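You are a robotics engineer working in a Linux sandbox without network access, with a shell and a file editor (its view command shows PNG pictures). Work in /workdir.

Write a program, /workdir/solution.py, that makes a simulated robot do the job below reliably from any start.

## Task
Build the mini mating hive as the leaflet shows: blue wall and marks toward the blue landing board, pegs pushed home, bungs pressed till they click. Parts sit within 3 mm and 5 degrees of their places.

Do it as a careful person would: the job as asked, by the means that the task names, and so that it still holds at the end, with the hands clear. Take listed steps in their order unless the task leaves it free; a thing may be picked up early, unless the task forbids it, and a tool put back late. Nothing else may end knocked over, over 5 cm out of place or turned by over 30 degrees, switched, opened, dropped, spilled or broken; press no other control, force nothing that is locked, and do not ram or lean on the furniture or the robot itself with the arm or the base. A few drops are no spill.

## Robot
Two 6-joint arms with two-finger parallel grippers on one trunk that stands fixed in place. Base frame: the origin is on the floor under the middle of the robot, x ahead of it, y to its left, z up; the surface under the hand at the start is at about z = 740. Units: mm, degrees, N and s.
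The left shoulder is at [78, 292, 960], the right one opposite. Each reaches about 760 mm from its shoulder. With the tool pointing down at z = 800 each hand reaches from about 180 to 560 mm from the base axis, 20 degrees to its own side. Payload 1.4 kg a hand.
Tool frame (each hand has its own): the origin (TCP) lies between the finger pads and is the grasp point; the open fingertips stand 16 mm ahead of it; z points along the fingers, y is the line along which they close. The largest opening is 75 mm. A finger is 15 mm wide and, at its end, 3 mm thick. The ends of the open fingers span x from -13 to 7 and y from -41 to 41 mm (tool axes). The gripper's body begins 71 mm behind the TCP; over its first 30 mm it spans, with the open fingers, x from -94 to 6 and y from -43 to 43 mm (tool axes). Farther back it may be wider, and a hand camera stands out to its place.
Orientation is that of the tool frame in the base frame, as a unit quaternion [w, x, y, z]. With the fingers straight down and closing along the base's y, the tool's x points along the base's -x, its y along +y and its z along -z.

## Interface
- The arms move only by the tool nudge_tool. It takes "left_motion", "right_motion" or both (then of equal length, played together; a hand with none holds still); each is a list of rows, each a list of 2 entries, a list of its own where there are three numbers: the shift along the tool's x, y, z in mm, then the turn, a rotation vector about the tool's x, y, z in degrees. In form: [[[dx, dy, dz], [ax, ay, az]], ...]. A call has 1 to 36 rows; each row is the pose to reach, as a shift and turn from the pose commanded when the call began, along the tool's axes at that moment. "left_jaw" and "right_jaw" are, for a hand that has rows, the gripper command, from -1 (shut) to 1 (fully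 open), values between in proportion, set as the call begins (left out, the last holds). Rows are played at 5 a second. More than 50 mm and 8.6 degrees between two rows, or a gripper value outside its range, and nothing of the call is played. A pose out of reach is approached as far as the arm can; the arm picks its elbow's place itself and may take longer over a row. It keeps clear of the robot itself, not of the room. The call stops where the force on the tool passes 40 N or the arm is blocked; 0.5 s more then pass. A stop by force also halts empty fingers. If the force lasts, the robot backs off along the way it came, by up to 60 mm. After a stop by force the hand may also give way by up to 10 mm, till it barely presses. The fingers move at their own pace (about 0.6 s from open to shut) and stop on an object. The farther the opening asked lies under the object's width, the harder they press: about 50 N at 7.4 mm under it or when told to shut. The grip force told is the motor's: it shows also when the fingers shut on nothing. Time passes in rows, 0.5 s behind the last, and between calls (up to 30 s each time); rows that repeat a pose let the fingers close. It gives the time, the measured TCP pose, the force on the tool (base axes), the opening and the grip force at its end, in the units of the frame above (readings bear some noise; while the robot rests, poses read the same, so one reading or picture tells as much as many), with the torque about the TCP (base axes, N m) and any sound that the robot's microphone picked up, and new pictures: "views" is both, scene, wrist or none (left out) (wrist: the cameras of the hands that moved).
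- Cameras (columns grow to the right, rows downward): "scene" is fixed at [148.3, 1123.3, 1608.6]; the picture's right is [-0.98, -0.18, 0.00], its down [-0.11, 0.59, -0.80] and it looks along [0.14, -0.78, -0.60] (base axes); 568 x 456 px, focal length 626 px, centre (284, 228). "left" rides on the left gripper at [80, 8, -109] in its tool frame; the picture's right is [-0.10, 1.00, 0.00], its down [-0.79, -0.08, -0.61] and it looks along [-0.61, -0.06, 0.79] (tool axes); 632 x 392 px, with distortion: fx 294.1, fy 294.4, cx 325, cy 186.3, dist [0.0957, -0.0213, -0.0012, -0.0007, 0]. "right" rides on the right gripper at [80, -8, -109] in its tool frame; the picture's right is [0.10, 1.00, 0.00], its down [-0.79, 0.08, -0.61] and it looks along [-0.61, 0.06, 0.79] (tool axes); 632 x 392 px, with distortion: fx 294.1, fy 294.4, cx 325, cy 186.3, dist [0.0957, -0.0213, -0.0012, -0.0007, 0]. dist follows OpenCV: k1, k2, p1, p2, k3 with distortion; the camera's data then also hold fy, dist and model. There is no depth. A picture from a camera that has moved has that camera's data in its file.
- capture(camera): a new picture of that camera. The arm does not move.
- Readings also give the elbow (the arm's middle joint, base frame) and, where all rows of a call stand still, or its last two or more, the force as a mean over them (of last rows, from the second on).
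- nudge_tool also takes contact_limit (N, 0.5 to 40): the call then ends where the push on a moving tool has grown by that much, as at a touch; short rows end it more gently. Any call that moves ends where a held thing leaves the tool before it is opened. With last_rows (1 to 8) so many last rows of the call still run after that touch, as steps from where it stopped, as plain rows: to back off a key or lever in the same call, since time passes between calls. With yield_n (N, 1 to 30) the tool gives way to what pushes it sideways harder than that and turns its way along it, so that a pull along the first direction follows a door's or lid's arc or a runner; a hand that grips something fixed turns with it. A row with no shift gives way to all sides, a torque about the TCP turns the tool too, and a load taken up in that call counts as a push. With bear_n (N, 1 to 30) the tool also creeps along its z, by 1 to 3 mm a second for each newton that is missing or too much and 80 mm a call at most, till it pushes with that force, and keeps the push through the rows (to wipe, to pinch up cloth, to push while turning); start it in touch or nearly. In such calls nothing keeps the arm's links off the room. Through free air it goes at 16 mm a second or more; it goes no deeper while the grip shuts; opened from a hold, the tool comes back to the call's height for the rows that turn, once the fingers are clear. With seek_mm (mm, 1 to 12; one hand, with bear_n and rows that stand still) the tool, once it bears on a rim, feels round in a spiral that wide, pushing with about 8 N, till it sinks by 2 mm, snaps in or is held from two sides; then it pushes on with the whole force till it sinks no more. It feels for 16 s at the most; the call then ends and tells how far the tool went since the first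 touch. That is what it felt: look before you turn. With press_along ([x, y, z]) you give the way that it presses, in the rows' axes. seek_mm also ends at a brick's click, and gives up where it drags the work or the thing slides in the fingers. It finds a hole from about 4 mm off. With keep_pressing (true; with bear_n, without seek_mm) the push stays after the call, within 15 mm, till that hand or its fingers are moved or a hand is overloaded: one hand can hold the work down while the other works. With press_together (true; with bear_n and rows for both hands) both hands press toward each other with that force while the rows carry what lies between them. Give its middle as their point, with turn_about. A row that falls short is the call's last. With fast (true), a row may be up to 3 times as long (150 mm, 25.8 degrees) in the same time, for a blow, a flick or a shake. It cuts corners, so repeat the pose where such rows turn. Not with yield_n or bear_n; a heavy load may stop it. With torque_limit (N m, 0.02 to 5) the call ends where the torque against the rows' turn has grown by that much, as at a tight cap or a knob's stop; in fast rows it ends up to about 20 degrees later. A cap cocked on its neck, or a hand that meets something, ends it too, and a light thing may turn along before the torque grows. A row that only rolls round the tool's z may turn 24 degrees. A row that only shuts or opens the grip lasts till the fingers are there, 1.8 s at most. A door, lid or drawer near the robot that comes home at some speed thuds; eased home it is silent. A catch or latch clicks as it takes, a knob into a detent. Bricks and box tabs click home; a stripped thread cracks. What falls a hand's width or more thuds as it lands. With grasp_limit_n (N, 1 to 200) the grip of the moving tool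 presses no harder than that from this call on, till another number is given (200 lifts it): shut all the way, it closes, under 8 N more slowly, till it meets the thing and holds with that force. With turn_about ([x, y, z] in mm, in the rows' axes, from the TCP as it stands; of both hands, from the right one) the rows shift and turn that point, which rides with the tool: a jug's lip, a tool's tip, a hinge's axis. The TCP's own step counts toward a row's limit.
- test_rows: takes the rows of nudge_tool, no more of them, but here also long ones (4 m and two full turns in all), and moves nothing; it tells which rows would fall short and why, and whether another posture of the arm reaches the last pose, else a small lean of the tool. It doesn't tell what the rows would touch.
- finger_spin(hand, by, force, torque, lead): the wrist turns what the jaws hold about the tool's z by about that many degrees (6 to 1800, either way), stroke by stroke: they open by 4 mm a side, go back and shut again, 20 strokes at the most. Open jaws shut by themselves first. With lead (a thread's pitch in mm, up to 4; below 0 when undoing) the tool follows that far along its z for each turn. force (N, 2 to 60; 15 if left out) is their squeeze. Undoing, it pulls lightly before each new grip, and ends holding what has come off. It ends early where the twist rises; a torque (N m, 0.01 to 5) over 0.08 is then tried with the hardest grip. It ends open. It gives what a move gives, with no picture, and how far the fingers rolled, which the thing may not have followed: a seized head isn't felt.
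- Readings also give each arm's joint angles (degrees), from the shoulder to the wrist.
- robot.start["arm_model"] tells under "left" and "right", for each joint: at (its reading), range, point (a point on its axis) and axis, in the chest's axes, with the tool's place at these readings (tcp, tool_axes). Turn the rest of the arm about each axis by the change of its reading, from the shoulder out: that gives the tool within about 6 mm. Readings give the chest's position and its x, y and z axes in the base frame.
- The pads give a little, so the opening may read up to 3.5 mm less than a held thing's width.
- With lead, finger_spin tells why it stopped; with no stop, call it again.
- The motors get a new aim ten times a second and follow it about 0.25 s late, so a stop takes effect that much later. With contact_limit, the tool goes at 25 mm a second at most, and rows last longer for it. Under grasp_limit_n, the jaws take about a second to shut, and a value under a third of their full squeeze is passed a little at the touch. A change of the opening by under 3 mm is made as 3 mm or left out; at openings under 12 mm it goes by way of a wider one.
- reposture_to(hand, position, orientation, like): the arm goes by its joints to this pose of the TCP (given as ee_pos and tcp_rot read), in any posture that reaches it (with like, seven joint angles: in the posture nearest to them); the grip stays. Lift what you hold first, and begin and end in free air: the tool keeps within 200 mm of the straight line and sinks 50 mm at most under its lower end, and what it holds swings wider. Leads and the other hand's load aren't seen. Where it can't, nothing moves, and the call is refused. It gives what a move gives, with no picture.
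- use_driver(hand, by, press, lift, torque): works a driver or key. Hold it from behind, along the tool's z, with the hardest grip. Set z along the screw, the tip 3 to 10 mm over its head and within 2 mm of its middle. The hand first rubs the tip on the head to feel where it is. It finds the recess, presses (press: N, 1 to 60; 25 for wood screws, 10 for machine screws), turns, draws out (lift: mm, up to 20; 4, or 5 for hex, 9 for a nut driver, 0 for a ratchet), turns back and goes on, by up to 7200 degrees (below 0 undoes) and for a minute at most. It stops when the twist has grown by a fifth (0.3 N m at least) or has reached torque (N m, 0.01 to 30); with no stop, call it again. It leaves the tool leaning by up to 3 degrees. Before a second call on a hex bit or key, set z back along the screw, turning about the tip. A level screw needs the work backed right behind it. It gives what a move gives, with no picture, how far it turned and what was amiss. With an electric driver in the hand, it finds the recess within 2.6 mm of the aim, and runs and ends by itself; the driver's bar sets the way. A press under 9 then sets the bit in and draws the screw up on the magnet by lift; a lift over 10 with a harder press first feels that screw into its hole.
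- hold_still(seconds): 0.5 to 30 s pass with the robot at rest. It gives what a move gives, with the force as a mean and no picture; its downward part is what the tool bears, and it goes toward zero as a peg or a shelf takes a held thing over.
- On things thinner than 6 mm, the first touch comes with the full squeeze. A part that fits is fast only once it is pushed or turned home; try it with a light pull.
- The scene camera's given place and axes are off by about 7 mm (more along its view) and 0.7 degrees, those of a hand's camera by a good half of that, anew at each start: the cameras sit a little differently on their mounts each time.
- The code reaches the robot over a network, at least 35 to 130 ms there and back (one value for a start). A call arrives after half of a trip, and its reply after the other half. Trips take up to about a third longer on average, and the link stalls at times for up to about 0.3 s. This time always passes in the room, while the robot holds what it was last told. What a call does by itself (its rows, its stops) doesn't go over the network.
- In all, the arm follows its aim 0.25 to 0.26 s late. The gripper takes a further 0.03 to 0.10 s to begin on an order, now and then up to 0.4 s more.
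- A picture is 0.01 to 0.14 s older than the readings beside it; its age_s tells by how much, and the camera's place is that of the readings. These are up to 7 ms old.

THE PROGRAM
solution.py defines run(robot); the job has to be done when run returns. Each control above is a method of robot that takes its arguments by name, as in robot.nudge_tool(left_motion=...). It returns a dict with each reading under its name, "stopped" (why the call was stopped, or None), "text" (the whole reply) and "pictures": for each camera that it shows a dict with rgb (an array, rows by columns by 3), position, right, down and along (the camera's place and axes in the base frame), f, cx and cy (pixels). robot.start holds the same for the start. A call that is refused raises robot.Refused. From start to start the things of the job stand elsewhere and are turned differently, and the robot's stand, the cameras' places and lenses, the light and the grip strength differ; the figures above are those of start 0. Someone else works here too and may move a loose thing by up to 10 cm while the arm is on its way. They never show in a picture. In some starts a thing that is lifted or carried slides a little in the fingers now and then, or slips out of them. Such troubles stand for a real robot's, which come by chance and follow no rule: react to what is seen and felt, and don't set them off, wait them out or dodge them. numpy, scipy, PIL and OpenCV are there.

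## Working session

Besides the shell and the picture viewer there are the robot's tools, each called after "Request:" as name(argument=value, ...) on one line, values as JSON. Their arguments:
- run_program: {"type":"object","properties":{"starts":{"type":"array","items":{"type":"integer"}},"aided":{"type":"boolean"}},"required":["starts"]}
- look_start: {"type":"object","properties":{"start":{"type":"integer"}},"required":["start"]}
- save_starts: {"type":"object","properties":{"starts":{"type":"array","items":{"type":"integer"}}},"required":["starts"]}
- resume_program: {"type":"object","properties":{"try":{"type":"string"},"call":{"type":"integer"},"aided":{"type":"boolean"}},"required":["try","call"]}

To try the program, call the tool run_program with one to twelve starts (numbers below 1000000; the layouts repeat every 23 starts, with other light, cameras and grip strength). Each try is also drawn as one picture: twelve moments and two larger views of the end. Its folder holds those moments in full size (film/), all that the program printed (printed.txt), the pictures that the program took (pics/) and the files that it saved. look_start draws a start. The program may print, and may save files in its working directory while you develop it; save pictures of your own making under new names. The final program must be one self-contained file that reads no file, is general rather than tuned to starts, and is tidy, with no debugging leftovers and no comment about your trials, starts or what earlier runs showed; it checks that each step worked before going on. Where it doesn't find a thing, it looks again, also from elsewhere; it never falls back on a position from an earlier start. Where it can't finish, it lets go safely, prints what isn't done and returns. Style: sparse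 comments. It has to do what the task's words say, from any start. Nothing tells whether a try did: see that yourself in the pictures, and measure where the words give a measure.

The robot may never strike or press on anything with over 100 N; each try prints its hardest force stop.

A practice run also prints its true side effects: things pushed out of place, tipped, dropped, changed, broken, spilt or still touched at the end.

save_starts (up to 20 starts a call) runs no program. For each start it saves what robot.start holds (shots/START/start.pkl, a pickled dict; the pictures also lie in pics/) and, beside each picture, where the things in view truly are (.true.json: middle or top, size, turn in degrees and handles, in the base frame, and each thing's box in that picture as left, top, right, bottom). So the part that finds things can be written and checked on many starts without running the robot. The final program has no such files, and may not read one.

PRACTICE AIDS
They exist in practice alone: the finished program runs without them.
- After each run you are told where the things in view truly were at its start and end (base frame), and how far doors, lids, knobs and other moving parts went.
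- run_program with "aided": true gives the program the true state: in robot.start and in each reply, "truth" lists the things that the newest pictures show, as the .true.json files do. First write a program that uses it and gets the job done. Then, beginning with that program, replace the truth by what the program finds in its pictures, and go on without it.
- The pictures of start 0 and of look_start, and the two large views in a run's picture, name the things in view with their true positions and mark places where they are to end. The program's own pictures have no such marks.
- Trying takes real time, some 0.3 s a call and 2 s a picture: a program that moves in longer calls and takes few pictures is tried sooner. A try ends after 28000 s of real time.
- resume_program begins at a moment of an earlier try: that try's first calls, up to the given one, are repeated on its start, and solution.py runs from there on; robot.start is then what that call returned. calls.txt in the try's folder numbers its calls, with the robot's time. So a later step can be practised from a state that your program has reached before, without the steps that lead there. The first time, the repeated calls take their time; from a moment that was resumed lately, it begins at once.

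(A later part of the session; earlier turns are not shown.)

View /workdir/v/a.png

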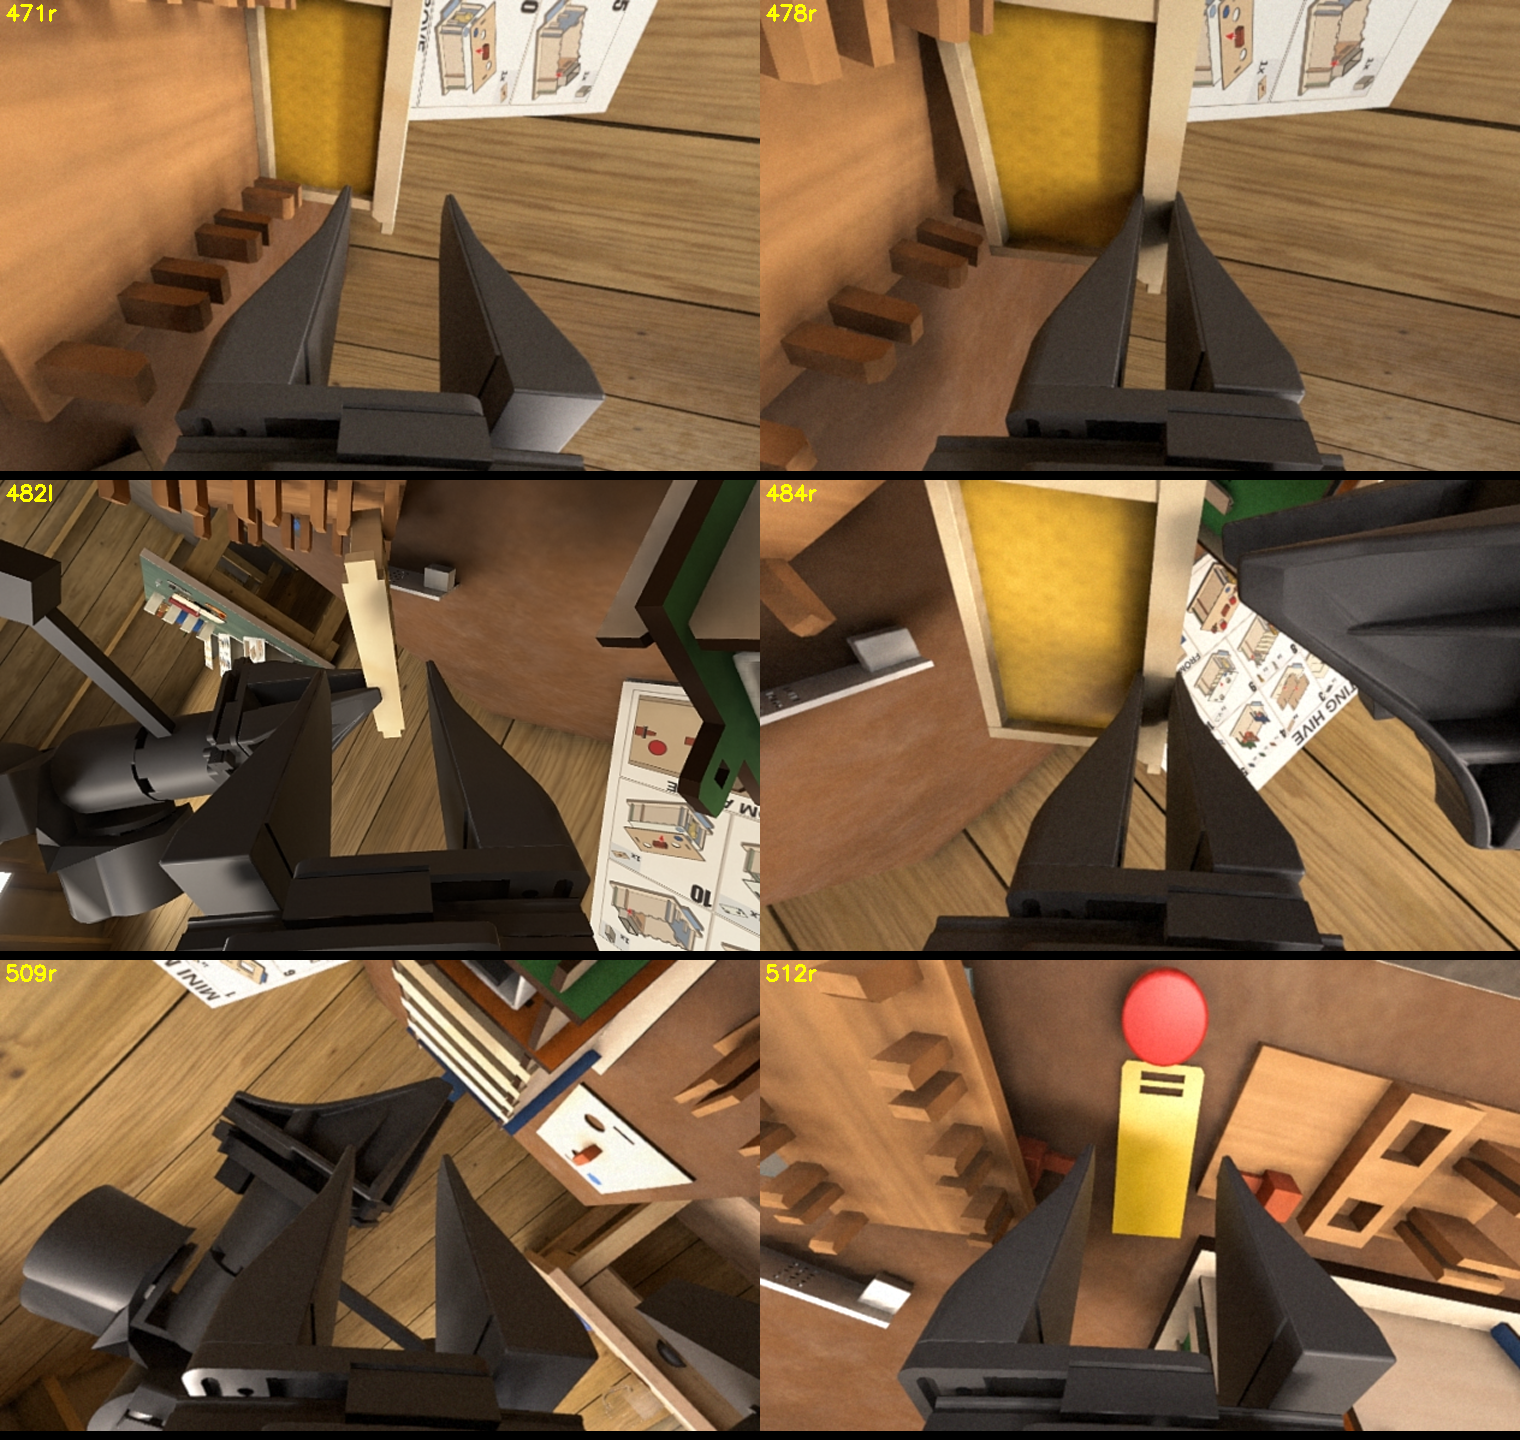

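```bash
cd /workdir && cat src/j_route.py src/k_fit.py
```

```text
# ---------------------------------------------------------------- choosing how a part gets to its seat

# pose: in the floor's frame; gates: distances from it at which the part can catch; slack: how far it may be off there, along and across the hive;
# hosts: the parts it fits into; shy, dip: how short and how tilted a snug part lands; way: the way out;
# drops: heights from which it slides home; hover: where it waits, if not on its way out; tilt: its dip across the hive while it is high up;
# bite: how far past a gate it counts as in
Seat = collections.namedtuple("Seat", "name pose gates slack hosts shy dip way drops hover tilt bite",
                              defaults=((), (1.5, 1.5), (), (0, 0), (0, 0), UP, (0,), (), 0, 2.5))
SIDES, ENDS = ("long wall",), ("blue wall", "green wall")
SEATS = [Seat("screen", pose([-24, 0, 10]), [5], (1, 1), shy=(2.5, 2.5), dip=(2.5, 3.5)),
         *[Seat("long wall", pose([0, y, 1]), [14], (1.5, .5), shy=(0, 1.5), dip=(0, 4)) for y in (60, -60)],
         Seat("blue wall", pose([-102.5, 0, 15], rz(-90)), [100, 50], (1.6, 1.3), SIDES),
         Seat("green wall", pose([102.5, 0, 15], rz(90)), [100, 50], (1.6, 1.3), SIDES),
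         Seat("partition", pose([54.5, 0, 15], rz(90)), [100, 50], (1.6, 1.3), SIDES),
         Seat("cup", pose([78.5, 0, 10], rz(90)), [128, 105, 5], (1.2, 1.1), shy=(1.6, 2.5), dip=(1.5, 2.5), hover=(0, 0, 150), tilt=-14, bite=3.6),
         Seat("ladder", pose([78.5, 0, 14.2], rz(90)), [126, 95], (.9, 1.2), ("cup",)),
         *[Seat("frame", pose([x, 0, 38.5], rz(90)), [78, 13], (1.3, 1), SIDES) for x in NOTCHES],
         Seat("yellow slide", pose([-107.5, 0, 15], rz(-90)), [50], (.6, 2), ENDS[:1], drops=(0, 14, 28), hover=(-13, 0, 66)),
         Seat("white slide", pose([107.5, 0, 15], rz(90)), [50], (.6, 2), ENDS[1:], drops=(0, 14, 28), hover=(13, 0, 66)),
         Seat("cover", pose([0, 0, 115]), [23], (1, 1.5), ENDS, (1.8, 0), (-.6, 0), bite=1.3),
         Seat("lid", pose([0, 0, 118]), [20], (1, 1), ENDS, (1.8, 0), (-.6, 0), bite=1.1),
         *[Seat("peg", pose([105 * s, 0, 123], rz(90 + 90 * s)), [23.5], (1, 1.2), (end,), way=np.array([s, 0, 0])) for s, end in zip((-1, 1), ENDS)],
         *[Seat("bung", pose([x, y, 138]), [12], (1.1, 1.1), ("cover",), bite=.8) for x, y in COLLARS]]
SQUARE = (0, 0)
SKEWS = [SQUARE] + [(lean * s, turn * s) for lean, turn in ((8, 0), (14, 0), (0, 15), (14, 14), (14, -14), (20, 0), (26, 0), (0, 30), (22, 22), (22, -22), (32, 0))
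                    for s in (1, -1)]
Grasp = collections.namedtuple("Grasp", "pose width skew", defaults=(SQUARE,))
Move = collections.namedtuple("Move", "cost grasp kind details", defaults=(np.inf, None, None, None))
DETOUR = 6.


def cheapest(moves):
    return min([Move(), *moves], key=lambda move: move.cost)


def draw(costs, count, replace=False):
    """Indices of cheap entries, with some dearer ones among them."""
    if replace:
        chance = np.exp(costs.min() - costs)
        return rng.choice(len(costs), count, p=chance / chance.sum())
    return np.argsort(costs + rng.uniform(0, 2, len(costs)))[:min(count, np.isfinite(costs).sum())]


def way_out(shape, T, way, obstacles):
    """The shift that takes a part at this pose clear of its surroundings."""
    shifts = np.arange(20, 160, 5.)[:, None] * way + 15 * UP * (1 - way[2])
    return shifts[np.argmax(clearance(placed(np.array([pose(shift) @ T for shift in shifts]), shape.blocks), obstacles, 12) > 11)]


def hover_shift(shape, base, seat, obstacles):
    return base[:3, :3] @ seat.hover if seat.hover else way_out(shape, base @ seat.pose, base[:3, :3] @ seat.way, obstacles)


@functools.lru_cache(None)
def meeting_poses(hand):
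    Ts = np.tile(np.eye(4), (6000, 1, 1))
    Ts[:, :3, 3] = rng.uniform([270, -200, 880], [460, 200, 1010], (len(Ts), 3))
    Ts[:, :3, :3] = Rotation.from_euler("ZYZ", rng.uniform([-130, 80, -180], [130, 180, 180], (len(Ts), 3)), degrees=True).as_matrix()
    return Ts[strain(hand.angles_for(Ts)) < 1.5]


class Planner:
    """Weighs three moves for a held part: to its seat, to the other hand, or down on the table for a new grasp."""

    def __init__(self, site, part, seat, unfilled):
        self.site, self.part, self.shape, floor = site, part, part.shape, site.floor.T
        self.poses, self.widths, self.costs, _ = grasps_of(part.shape)
        for tried in site.tried[part]:
            unlike = ((inv(tried) @ part.shape.turns[:, None] @ self.poses - np.eye(4)) / [.5, .5, .5, 12]) ** 2
            self.costs = self.costs + 2.5 * np.exp(-unlike.sum((2, 3)).min(0))
        planned = [placed(floor @ s.pose, site.named(s.name)[0].shape.blocks) for s in unfilled]
        self.obstacles = site.obstacles(part)
        self.at_seat = joined([self.obstacles] + planned[:[s is seat for s in unfilled].index(True)])
        self.at_end = joined([self.obstacles] + planned)
        self.endings = list(itertools.product(seat.drops, part.shape.turns))
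        self.goals = np.array([floor @ pose(seat.way * drop) @ seat.pose @ turn for drop, turn in self.endings])
        home, tilt = floor @ seat.pose, floor[:3, :3] @ [-seat.tilt, 0, 0]
        self.out = way_between(home, pose(home[:3, 3] + hover_shift(part.shape, floor, seat, self.at_seat), rot(tilt) @ home[:3, :3]))
        self.seating = {hand: self.costs + self.seat_costs(hand, self.poses, self.widths)[0] for hand in site.hands}

    def seat_costs(self, hand, poses, widths, leeway=0):
        costs, endings = hold_costs(hand, self.goals, poses, widths, self.out, self.at_seat, [[drop / 14] for drop, _ in self.endings], leeway)
        slant, wrist_lever = 1 + poses[:, 2, 2], norm((poses @ [-44, 0, -240, 1])[:, :2], axis=1)
        return costs + {"cup": 6 * slant, "bung": 6 * slant + (wrist_lever / 72) ** 6}.get(self.part.name, 0), endings

    def pick_costs(self, hand, T, obstacles, skew=SQUARE, chosen=slice(None), leeway=0):
        Ts, poses = T @ self.shape.turns, self.poses[chosen]
        costs, turns = hold_costs(hand, Ts, poses @ skewing(skew), skewed_width(self.widths[chosen], skew),
                                  lifting(way_out(self.shape, T, UP, obstacles)[2]), obstacles, skew_costs(self.shape, skew)[chosen], leeway)
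        if any(skew) and self.part.parent in self.site.bases[1:]:
            rack_turn = (Ts[turns] @ poses)[:, 2, :3] @ [skew[0], 0, skew[1]]
            costs += DETOUR / 2 + .8 * abs(rack_turn)
        if skew[1]:
            k = np.flatnonzero(np.isfinite(costs))
            twisted = pose(4 * UP) @ Ts[turns[k]] @ poses[k] @ skewing(skew) @ inv(poses[k])
            costs[k[clearance(placed(twisted, self.shape.blocks), obstacles) < -1]] = np.inf
        return costs, turns

    def first_move(self, aside=False, leeway=0):
        """The hand and the move that begins with the best grasp on the lying part."""
        best = Move()
        for skew in SKEWS:
            if best.cost < norm(skew) / 5 + 5:
                break
            options = [(hand, *self.pick_costs(hand, self.part.T, self.obstacles, skew, leeway=leeway)) for hand in self.site.hands]
            for kind in ("seat", "tip")[aside:]:
                for hand, costs, turns in options:
                    total = costs + (self.seating[hand] if kind == "seat" else self.costs + 6 * DETOUR)
                    move = Move(total.min(), total.argmin(), kind)
                    if kind == "tip" and best.cost > (costs + self.costs).min() + DETOUR + 2:
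                        move = cheapest([move, self.detour(hand, self.poses, self.widths, costs + self.costs, aside)])
                    if move.cost < best.cost:
                        k = move.grasp
                        best = move._replace(grasp=Grasp(self.shape.turns[turns[k]] @ self.poses[k], self.widths[k], skew), details=hand)
        return best if best.kind or leeway else self.first_move(aside, 2)

    def next_move(self, hand, aside=False):
        """What a hand does best with the part as it now holds it."""
        poses, widths = inv(self.part.local)[None], np.array([hand.width])
        (cost,), (ending,) = self.seat_costs(hand, poses, widths, 1.5)
        direct = Move(np.inf if aside else cost, 0, "seat", self.endings[ending])
        best = direct if direct.cost < DETOUR + 2 else cheapest([direct, self.detour(hand, poses, widths, np.zeros(1), aside)])
        return best if best.cost < (4.4 if self.shape.radius < 30 else 5.5) * DETOUR else self.tipping(hand) or best

    def detour(self, hand, poses, widths, spent, aside):
        """Failing a promising move, the other hand takes the part anyhow."""
        taker = self.site.other(hand)
        best = cheapest([self.laying(hand, poses, widths, spent), Move() if aside else self.passing(hand, poses, widths, spent, self.seating[taker])])
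        anyhow = self.roundabout(taker) + aside * 1.5 * DETOUR
        return best if best.cost < spent.min() + anyhow.min() + DETOUR else cheapest([best, self.passing(hand, poses, widths, spent, anyhow)])

    def roundabout(self, hand):
        """For each grasp a guess at what it costs to seat the part by way of the other hand."""
        taker = self.site.other(hand)
        needed = self.poses[np.argsort(self.seating[taker])[:12], :3, 3]
        in_the_way = np.exp(-(cdist(self.poses[:, :3, 3], needed) / 35) ** 2).mean(1)
        return self.costs + min(self.seating[taker].min(), DETOUR + 2) + 1.5 * DETOUR + 5 * in_the_way + len(self.site.tried[self.part]) / 2

    def passing(self, giver, poses, widths, spent, onward):
        """spent and onward are the costs of the giver's grasps and of the taker's."""
        taker = self.site.other(giver)
        if not np.isfinite(spent.min() + onward.min()):
            return Move()
        i, j, k = np.unique([draw(spent / 2, 2500, True), draw(onward / 2, 2500, True), rng.integers(len(self.shape.turns), size=2500)], axis=1)
        between, room, least = inv(poses[i]) @ self.shape.turns[k] @ self.poses[j], np.full(len(i), 8.), 2 if giver.load else 3
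        room[between[:, 2, 2] > .95 - .5 * (norm(between[:, :3, 3], axis=1) < 70)] = 0
        for width in np.unique(widths[i]):
            for giver_back, taker_back in ((0, 0), (0, 20), (20, 0), (0, HOVER), (HOVER, 0)):
                alive = np.flatnonzero((room > least) & (widths[i] == width))
                room[alive] = np.minimum(room[alive], clearance(hand_boxes(between[alive] @ backed(taker_back), self.widths[j[alive]] + FINGER_PLAY),
                                                                hand_boxes(backed(giver_back), width + FINGER_PLAY), 20) - 5 * (giver_back + taker_back > 20))
        pair_costs = np.where(room > least, spent[i] + onward[j] + 8 / np.maximum(room, 1) - 1, np.inf)
        pairs, Ts = draw(pair_costs, 50), meeting_poses(giver)
        over_hive = np.maximum(1.5 - norm(Ts[:, :2, 3] - self.site.floor.T[:2, 3], axis=1) / 150, 0)
        costs = strain(giver.angles_for(Ts)) + strain(giver.angles_for(Ts @ backed(HOVER))) / 3 + (Ts[:, 2, 3] - 880) / 150 + over_hive
        costs = costs + pair_costs[pairs, None] + reach_costs(taker, (Ts[:, None] @ between[pairs]), self.widths[j[pairs]], lifting(0)).T
        for n, m in zip(*np.unravel_index(draw(costs.ravel() * 4, 60), costs.shape)):
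            p, T = pairs[n], Ts[m]
            giving = arm_boxes(giver, giver.angles_for(np.array([T, T @ backed(HOVER)])), widths[i[p]] + FINGER_PLAY)
            taking = arm_boxes(taker, taker.angles_for(np.array([T @ between[p] @ backed(d) for d in (0, HOVER)])), self.widths[j[p]] + FINGER_PLAY)
            load = placed((T @ inv(poses[i[p]]))[None], self.shape.blocks)
            links_only = [(boxes[0][0, -3:], boxes[1][0, -3:]) for boxes in (giving, taking)]
            if min(clearance(boxes, self.obstacles).min() for boxes in (giving, taking, load)) > 22 and min(
                    clearance(taking, links_only[0]).min(), clearance(giving, links_only[1]).min(), clearance(load, joined(links_only))[0]) > 12:
                return Move(costs[n, m] + DETOUR - 1, i[p], "pass", (T, Grasp(self.shape.turns[k[p]] @ self.poses[j[p]], self.widths[j[p]])))
        return Move()

    def free_spots(self):
        """Places on the table with room for the part, each with a cost."""
        radius, outline = self.shape.radius, self.site.outline.astype(np.float32)
        spots = np.array([pose([x, y, 0]) for x in range(220, 621, 20) for y in range(-600, 601, 20)
                          if cv2.pointPolygonTest(outline, (x, y), True) > min(radius, 80) + 15])
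        free = clearance(placed(spots, extent(0, 0, 0, 0, 880, TABLE_Z + 2)[None]), [part[self.at_end[0][:, 2, 3] > TABLE_Z - 20] for part in self.at_end], 150)
        merit, chosen = np.minimum(free - radius, 75) - norm(abs(spots[:, :2, 3]) - [330, 150], axis=1) / 8, []
        for k in np.argsort(-merit):
            if free[k] > min(radius, 20) + 12 and len(chosen) < 7 and all(norm(spots[k] - spots[c]) > 90 for c in chosen):
                chosen.append(k)
        return [(spots[k], (merit.max() - merit[k]) / 60) for k in chosen]

    def tipping(self, hand):
        """The part is set on the table as low as it can be held, and may tip over there."""
        moves, shape, local = [], self.shape, self.part.local
        for (spot, cost), yaw, pitch, roll in itertools.product(self.free_spots, range(-120, 121, 40), (0, 25, 50, 75), (-90, -45, 0, 45, 90)):
            T = pose(R=facing(yaw, pitch, roll)) @ local
            middle = apply(T, shape.weight_centre)
            height = middle[2] - apply(T, shape.vertices)[:, 2].min()
            T = spot @ pose((TABLE_Z + height) * UP - middle) @ T
            moves.append(Move(cost + height / 10, 0, "lay", T))
        tools, widths = np.reshape([move.details for move in moves], (-1, 4, 4)) @ inv(local), np.full(len(moves), hand.width)
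        costs = reach_costs(hand, tools, widths, lifting(25))
        moves = [move._replace(cost=move.cost + cost) for move, cost in zip(moves, costs)]
        for move in sorted(moves, key=lambda move: move.cost)[:min(60, np.isfinite(costs).sum())]:
            roomy = clearance(placed((pose(10 * UP) @ move.details)[None], shape.blocks), self.obstacles)[0] > 5
            if roomy and crowding(hand, (move.details @ inv(local))[None], widths[:1], lifting(25), self.obstacles)[0] < np.inf:
                return move
        return None

    def layings(self):
        """Poses on free parts of the table, and an estimate of the cost of going on from each."""
        shape = self.shape
        entries = [(spot @ pose(R=rz(yaw)) @ rest, 15 / tip + cost)
                   for spot, cost in self.free_spots for rest, tip in shape.rests if tip > 13 for yaw in np.arange(0, 360, 30) + rng.uniform(0, 30)]
        Ts, costs = np.reshape([T for T, _ in entries], (-1, 4, 4)), np.array([cost for _, cost in entries])
        roomy = clearance(placed(pose(10 * UP) @ Ts, shape.blocks), self.at_end) > 8
        Ts, costs, onward = Ts[roomy], costs[roomy], np.full(roomy.sum(), 3 * DETOUR)
        for hand, turn in itertools.product(self.site.hands, shape.turns[::max(len(shape.turns) // 2, 1)]):
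            k = draw(self.seating[hand], 70)
            onward = np.minimum(onward, (reach_costs(hand, (Ts @ turn)[:, None] @ self.poses[k], self.widths[k], lifting(25)) + self.seating[hand][k]).min(1, initial=np.inf))
        return Ts, costs, onward

    def laying(self, hand, poses, widths, spent):
        (Ts, costs, onward), chosen, moves = self.layings, draw(spent, 50), []
        if not len(chosen) or not len(Ts):
            return Move()
        table = reach_costs(hand, Ts[:, None] @ poses[chosen], widths[chosen], lifting(25)) + spent[chosen] + costs[:, None]
        n, k = np.unravel_index(draw(3 * (table + onward[:, None]).ravel(), 400), table.shape)
        here = table[n, k]
        k = chosen[k]
        here += crowding(hand, Ts[n] @ poses[k], widths[k], lifting(25), self.obstacles)
        order = draw(3 * (here + onward[n]), 400)
        for m in order[np.sort(np.unique(n[order], return_index=True)[1])][:10]:
            if here[m] + onward[n[m]] + DETOUR + .5 < cheapest(moves).cost:
                moves.append(Move(here[m] + self.cost_from(Ts[n[m]]) + DETOUR, k[m], "lay", Ts[n[m]]))
        return cheapest(moves)

    def cost_from(self, T):
        """The cost of going on with a part that lies at this pose: straight to its seat, or with any grasp and another detour."""
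        best = 4.5 * DETOUR
        for direct, hand in itertools.product((True, False), self.site.hands):
            onward = self.seating[hand] if direct else self.roundabout(hand) + 1
            some = draw(onward, 150 if direct else 400)
            if onward.min() < best:
                best = min(best, (self.pick_costs(hand, T, self.at_end, SQUARE, some)[0] + onward[some]).min(initial=np.inf))
        return best

# ---------------------------------------------------------------- fitting a held part

PRELOAD = 2.2


class Fitting:
    """Leads a held part to a seat on a base. A place is an offset from the seat in the base's axes; a dip lowers the +x and +y sides."""

    def __init__(self, site, hand, base, seat):
        self.site, self.hand, self.part, self.base, self.seat, self.eyes = site, hand, hand.load, base, seat, [hand]
        corners = self.part.shape.vertices
        heights = apply(seat.pose, corners)[:, 2]
        self.foot = corners[heights < heights.min() + 4.5]
        self.middle = (self.foot.min(0) + self.foot.max(0)) / 2

    def goal(self, place=np.zeros(3), dip=(0, 0)):
        pivot = pose(apply(self.seat.pose, self.middle))
        return self.base.T @ pose(place + self.site.host_offset(self.seat)) @ pivot @ pose(R=rot([-dip[1], dip[0], 0])) @ inv(pivot) @ self.seat.pose

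    def tool(self, *where):
        return self.goal(*where) @ inv(self.part.local)

    def places(self, points, T=None):
        return (apply(self.part.T if T is None else T, points) - apply(self.goal(), points)) @ self.base.T[:3, :3]

    def level(self):
        return self.places(self.foot)[:, 2].max()

    def contact(self):
        """The lowest point of the foot, in the tool's frame."""
        return apply(self.part.local, np.average(self.foot, 0, np.exp(-self.foot @ self.part.T[2, :3])))

    def report(self, word):  #dev
        say("   " + word, round(self.level(), 1), self.places(self.middle).round(1), rotvec(self.base.T[:3, :3].T @ self.part.T[:3, :3] @ self.seat.pose[:3, :3].T).round(1), "F", self.hand.reply[self.hand.name + "_wrist_force"], "floor", self.site.floor.T[:2, 3].round(1))  #dev

    def come_down(self, place, dip, points, beyond, in_sight=True):
        """Lines the part up just above a place. Gives the postures in which the shoulder alone takes it there and beyond."""
        hand = self.hand
        place = place - self.places(self.foot, self.goal(dip=dip))[:, 2].min() * UP
        hand.glide(self.tool(place + STANDOFF * UP, dip), free=self.level() > max(self.seat.gates, default=0) + 9 and place[2] >= max(self.seat.gates, default=0))
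        for _ in range(3):
            if in_sight and not self.site.check_load(hand, self.eyes):
                raise Mislaid(self.part)
            self.report("line")  #dev
            before = hand.link
            step = hand.aim(apply(self.part.local, points), apply(self.goal(place, dip), points), self.base.T[:3, :3].T,
                            np.r_[self.seat.slack, 1.5], hand.angles_for(self.tool(place, dip)), beyond)
            if abs(hand.link - before).max() < .15:
                break
        return hand.link + np.outer([.3, .65, 1, 1], step)

    def land(self, place, dip, points):
        self.hand.drive(self.come_down(place, dip, points, 5))
        for _ in range(3):
            self.report("land")  #dev
            if self.places(self.foot)[:, 2].min() < place[2] + .6:
                break
            self.hand.bear(self.contact(), -PRELOAD * UP)

    def sweep(self, way, end, caught=-np.inf):
        """Slides the landed part along a way until it is at the end, is held up or has dropped in."""
        pull, direction = .6, self.base.T[:3, :3] @ way
        for _ in range(8):
            before = self.places(self.middle) @ way
            if before > end or self.level() < caught or pull > 2.2:
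                break
            self.hand.bear(self.contact(), pull * direction - PRELOAD * UP, 3 * direction)
            self.report(f"sweep {way[:2]} {pull:.1f}")  #dev
            pull += .5 * (self.places(self.middle) @ way < before + 1.2)

    def choose_sweeps(self, hover):
        """The dip that the arm can hold, and the ways to sweep: the wrist should lift the part rather than dig it in, and the held side land first."""
        hand, seat, mouth = self.hand, self.seat, max(self.seat.gates, default=0) * UP
        q = hand.angles_for(self.tool(mouth))
        easy = [hand.rises(q, apply(self.part.local, self.middle), way) for way in self.base.T[:3, :2].T] if np.isfinite(q).all() else 1
        options, held_side = np.array(list(itertools.product((1, -1), repeat=2))), (seat.pose @ inv(self.part.local) - seat.pose)[1, 3]
        for dip in np.outer([1, .5, 0], seat.dip):
            tools = np.array([[self.tool(place, signs * dip) for place in (mouth, mouth + 15 * UP, hover)] for signs in options])
            costs = strain(hand.angles_for(tools)).max(1) + (options != easy) @ np.where(seat.shy, .4, .001) - options[:, 1] * held_side * dip[1] / 250
            if costs.min() < np.inf:
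                break
        best = options[costs.argmin()]
        return dip, (best, -best if costs[(options == -best).all(1)][0] < np.inf else best)

    def enter(self, gate, dip, choices):
        """Passes a gate: straight, by landing short of the opening and sliding across it, or by trying places round it."""
        hand, seat = self.hand, self.seat
        points, tilt = self.foot if gate == seat.gates[0] else self.part.shape.vertices, np.array([0, seat.tilt * (gate > 50)])
        snug, spread = any(seat.shy) and gate == seat.gates[-1], np.ptp(self.places(self.foot, self.goal(dip=tilt))[:, 2]) / 2
        deep, spiral = max(gate - 7, -2) - spread, (.6 * n ** .5 * np.array([np.cos(2.4 * n), np.sin(2.4 * n)]) * seat.slack for n in itertools.count())

        def inside():
            return self.level() < gate - seat.bite

        for attempt in range(6):
            shy = np.array(seat.shy) if snug else 2.5 * (np.argsort(np.argsort(seat.slack)) == attempt % 3 - 1)
            signs = choices[attempt // 3]
            if shy.any():
                self.land(np.r_[-signs * shy, gate], signs * dip * snug + tilt, points)
                for axis in np.flatnonzero(shy):
                    self.sweep(signs[axis] * np.eye(3)[axis], 2, gate - 3)
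                for push in (1.5, -1.5, -3):
                    hand.glide(self.tool(np.r_[push * signs * (shy > 0), deep], tilt), free=False)
                    self.report(f"pushed {push}")  #dev
                    if inside():
                        break
            else:
                arc = self.come_down(gate * UP, tilt, points, 1.5)
                hand.drive(np.vstack([arc, hand.line(arc[-1], self.tool(deep * UP, tilt))]))
            self.report(f"ENTER {self.part.name} {gate} try {attempt} {'ok' if inside() else 'no'}")  #dev
            for offset in itertools.islice(spiral, 4):
                if not inside():
                    rise = hand.line(hand.link, self.tool(np.r_[offset, gate + spread + 3], tilt))
                    hand.drive(np.vstack([rise, hand.line(rise[-1], self.tool(np.r_[offset, deep], tilt))]))
                    self.report(f"PECK {self.part.name} {offset.round(1)} {'ok' if inside() else 'no'}")  #dev
            if inside():
                return
            hand.glide(pose(3 * UP) @ hand.T, free=False)
        raise Trouble(f"the {self.part.name} does not go in")

    def follow_wall(self):
        """Sets a slide's lower edge against its wall, which then leads it into the guides."""
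        hand, (gate,), outward = self.hand, self.seat.gates, unit(np.multiply(self.seat.hover, [1, 1, 0]))
        for _ in range(4):
            for _ in range(3):
                hand.glide(self.tool((gate + 8) * UP - 2.5 * outward, 1.5 * outward[:2]), free=False)
                self.site.check_load(hand, self.eyes)
                self.report("wall")  #dev
                place = self.places(self.middle)
                if place @ outward < .3 and abs(place[1]) < 2:
                    break
            hand.glide(self.tool((gate - 12) * UP - 2 * outward, 1.5 * outward[:2]), free=False)
            self.site.check_load(hand, self.eyes)
            inside = self.level() < gate - 4 and self.places(self.middle) @ outward < 3
            self.report(f"ENTER {self.part.name} {'ok' if inside else 'no'}")  #dev
            if inside:
                return
            hand.glide(pose((gate + 8 - self.level()) * UP) @ hand.T, free=False)
        raise Trouble(f"the {self.part.name} does not go in")

    def lower(self, stop):
        hand, point = self.hand, apply(self.part.local, self.middle)
        if self.seat.name == "ladder":
            hand.drive(self.come_down(UP, (0, 0), self.foot, 0, in_sight=False))
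            self.report("set down")  #dev
            stop += 2
        for depth in (1.5, 5)[:1 + bool(self.seat.gates)]:
            if self.level() > stop + 1:
                hand.glide(self.tool((stop - depth) * UP), free=False)
                self.report("lowered")  #dev
        if self.seat.name == "bung":
            with contextlib.suppress(Trouble):
                hand.click_home(point)
            if not hand.clicked:
                raise Trouble("the bung does not click")
            return
        for force in (4, 8):
            if self.seat.gates and self.level() > stop + 1.5:
                hand.bear(point, -force * UP)
                self.report(f"pressed {force}")  #dev
        if self.seat.gates and self.level() > stop + 3.5:
            raise Trouble(f"the {self.part.name} is stuck")

    def slide_in(self):
        """Lands a peg's tip just before its hole and slides it in as far as it goes easily."""
        inward, (gate,) = -self.seat.way, self.seat.gates
        try:
            for _ in range(4):
                self.land(-(gate + 2) * inward, 2 * inward, self.foot)
                self.sweep(inward, 4 - gate)
                for short in (11, 4):
                    if self.places(self.middle) @ inward > 2 - gate:
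                        self.hand.glide(self.tool(-short * inward - UP), free=False)
                        self.report("slid")  #dev
                self.report(f"ENTER peg {'ok' if self.places(self.middle) @ inward > 4.5 - gate else 'no'}")  #dev
                if self.places(self.middle) @ inward > 4.5 - gate:
                    return
                self.hand.glide(self.tool(-(gate + 3) * inward + .5 * UP), free=False)
        except Trouble:
            self.hand.glide(self.tool(-(gate + 3) * inward + .5 * UP), free=False)
            raise
        raise Trouble("the peg does not go in")

    def run(self, stop=0.):
        site, hand, part, base, seat = self.site, self.hand, self.part, self.base, self.seat
        shift = hover_shift(part.shape, base.T, seat, site.obstacles(part)) @ base.T[:3, :3]
        dip, sweeps = self.choose_sweeps(shift)
        hover = self.goal(shift, sweeps[0] * dip + [0, seat.tilt])
        site.travel(hand, hover @ inv(part.local))
        say("   q", hand.name, hand.link.round())  #dev
        part.shake(2)
        hand.clicked = False
        if seat.gates:
            base.shake(2)
            first, halfway, last = (self.goal(height * seat.way, (0, seat.tilt * height / seat.gates[0])) for height in (seat.gates[0] + 3, seat.gates[0] / 2, stop))
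            self.eyes = site.post_watcher(hand, part, np.array([first, hover, halfway, last]))
        site.check_load(hand, self.eyes)
        if not seat.way[2]:
            self.slide_in()
        elif "slide" in seat.name:
            self.follow_wall()
        else:
            for gate in seat.gates:
                self.enter(gate, dip, sweeps)
        if seat.way[2]:
            self.lower(stop)
        left_at = self.goal() if seat.way[2] else part.T
        site.clicked = hand.clicked
        hand.carry(None)
        part.reset(left_at, [1.2, 1.2, 1 + stop / 4, 1, 1, 1.5], base if seat.gates else None)
        site.release(hand, hand.width)
        base.shake(bool(seat.gates))
        if not site.confirm(part, self.eyes, LIKELY if seat.gates else DOUBTFUL) > 0:
            raise Mislaid(part)
```

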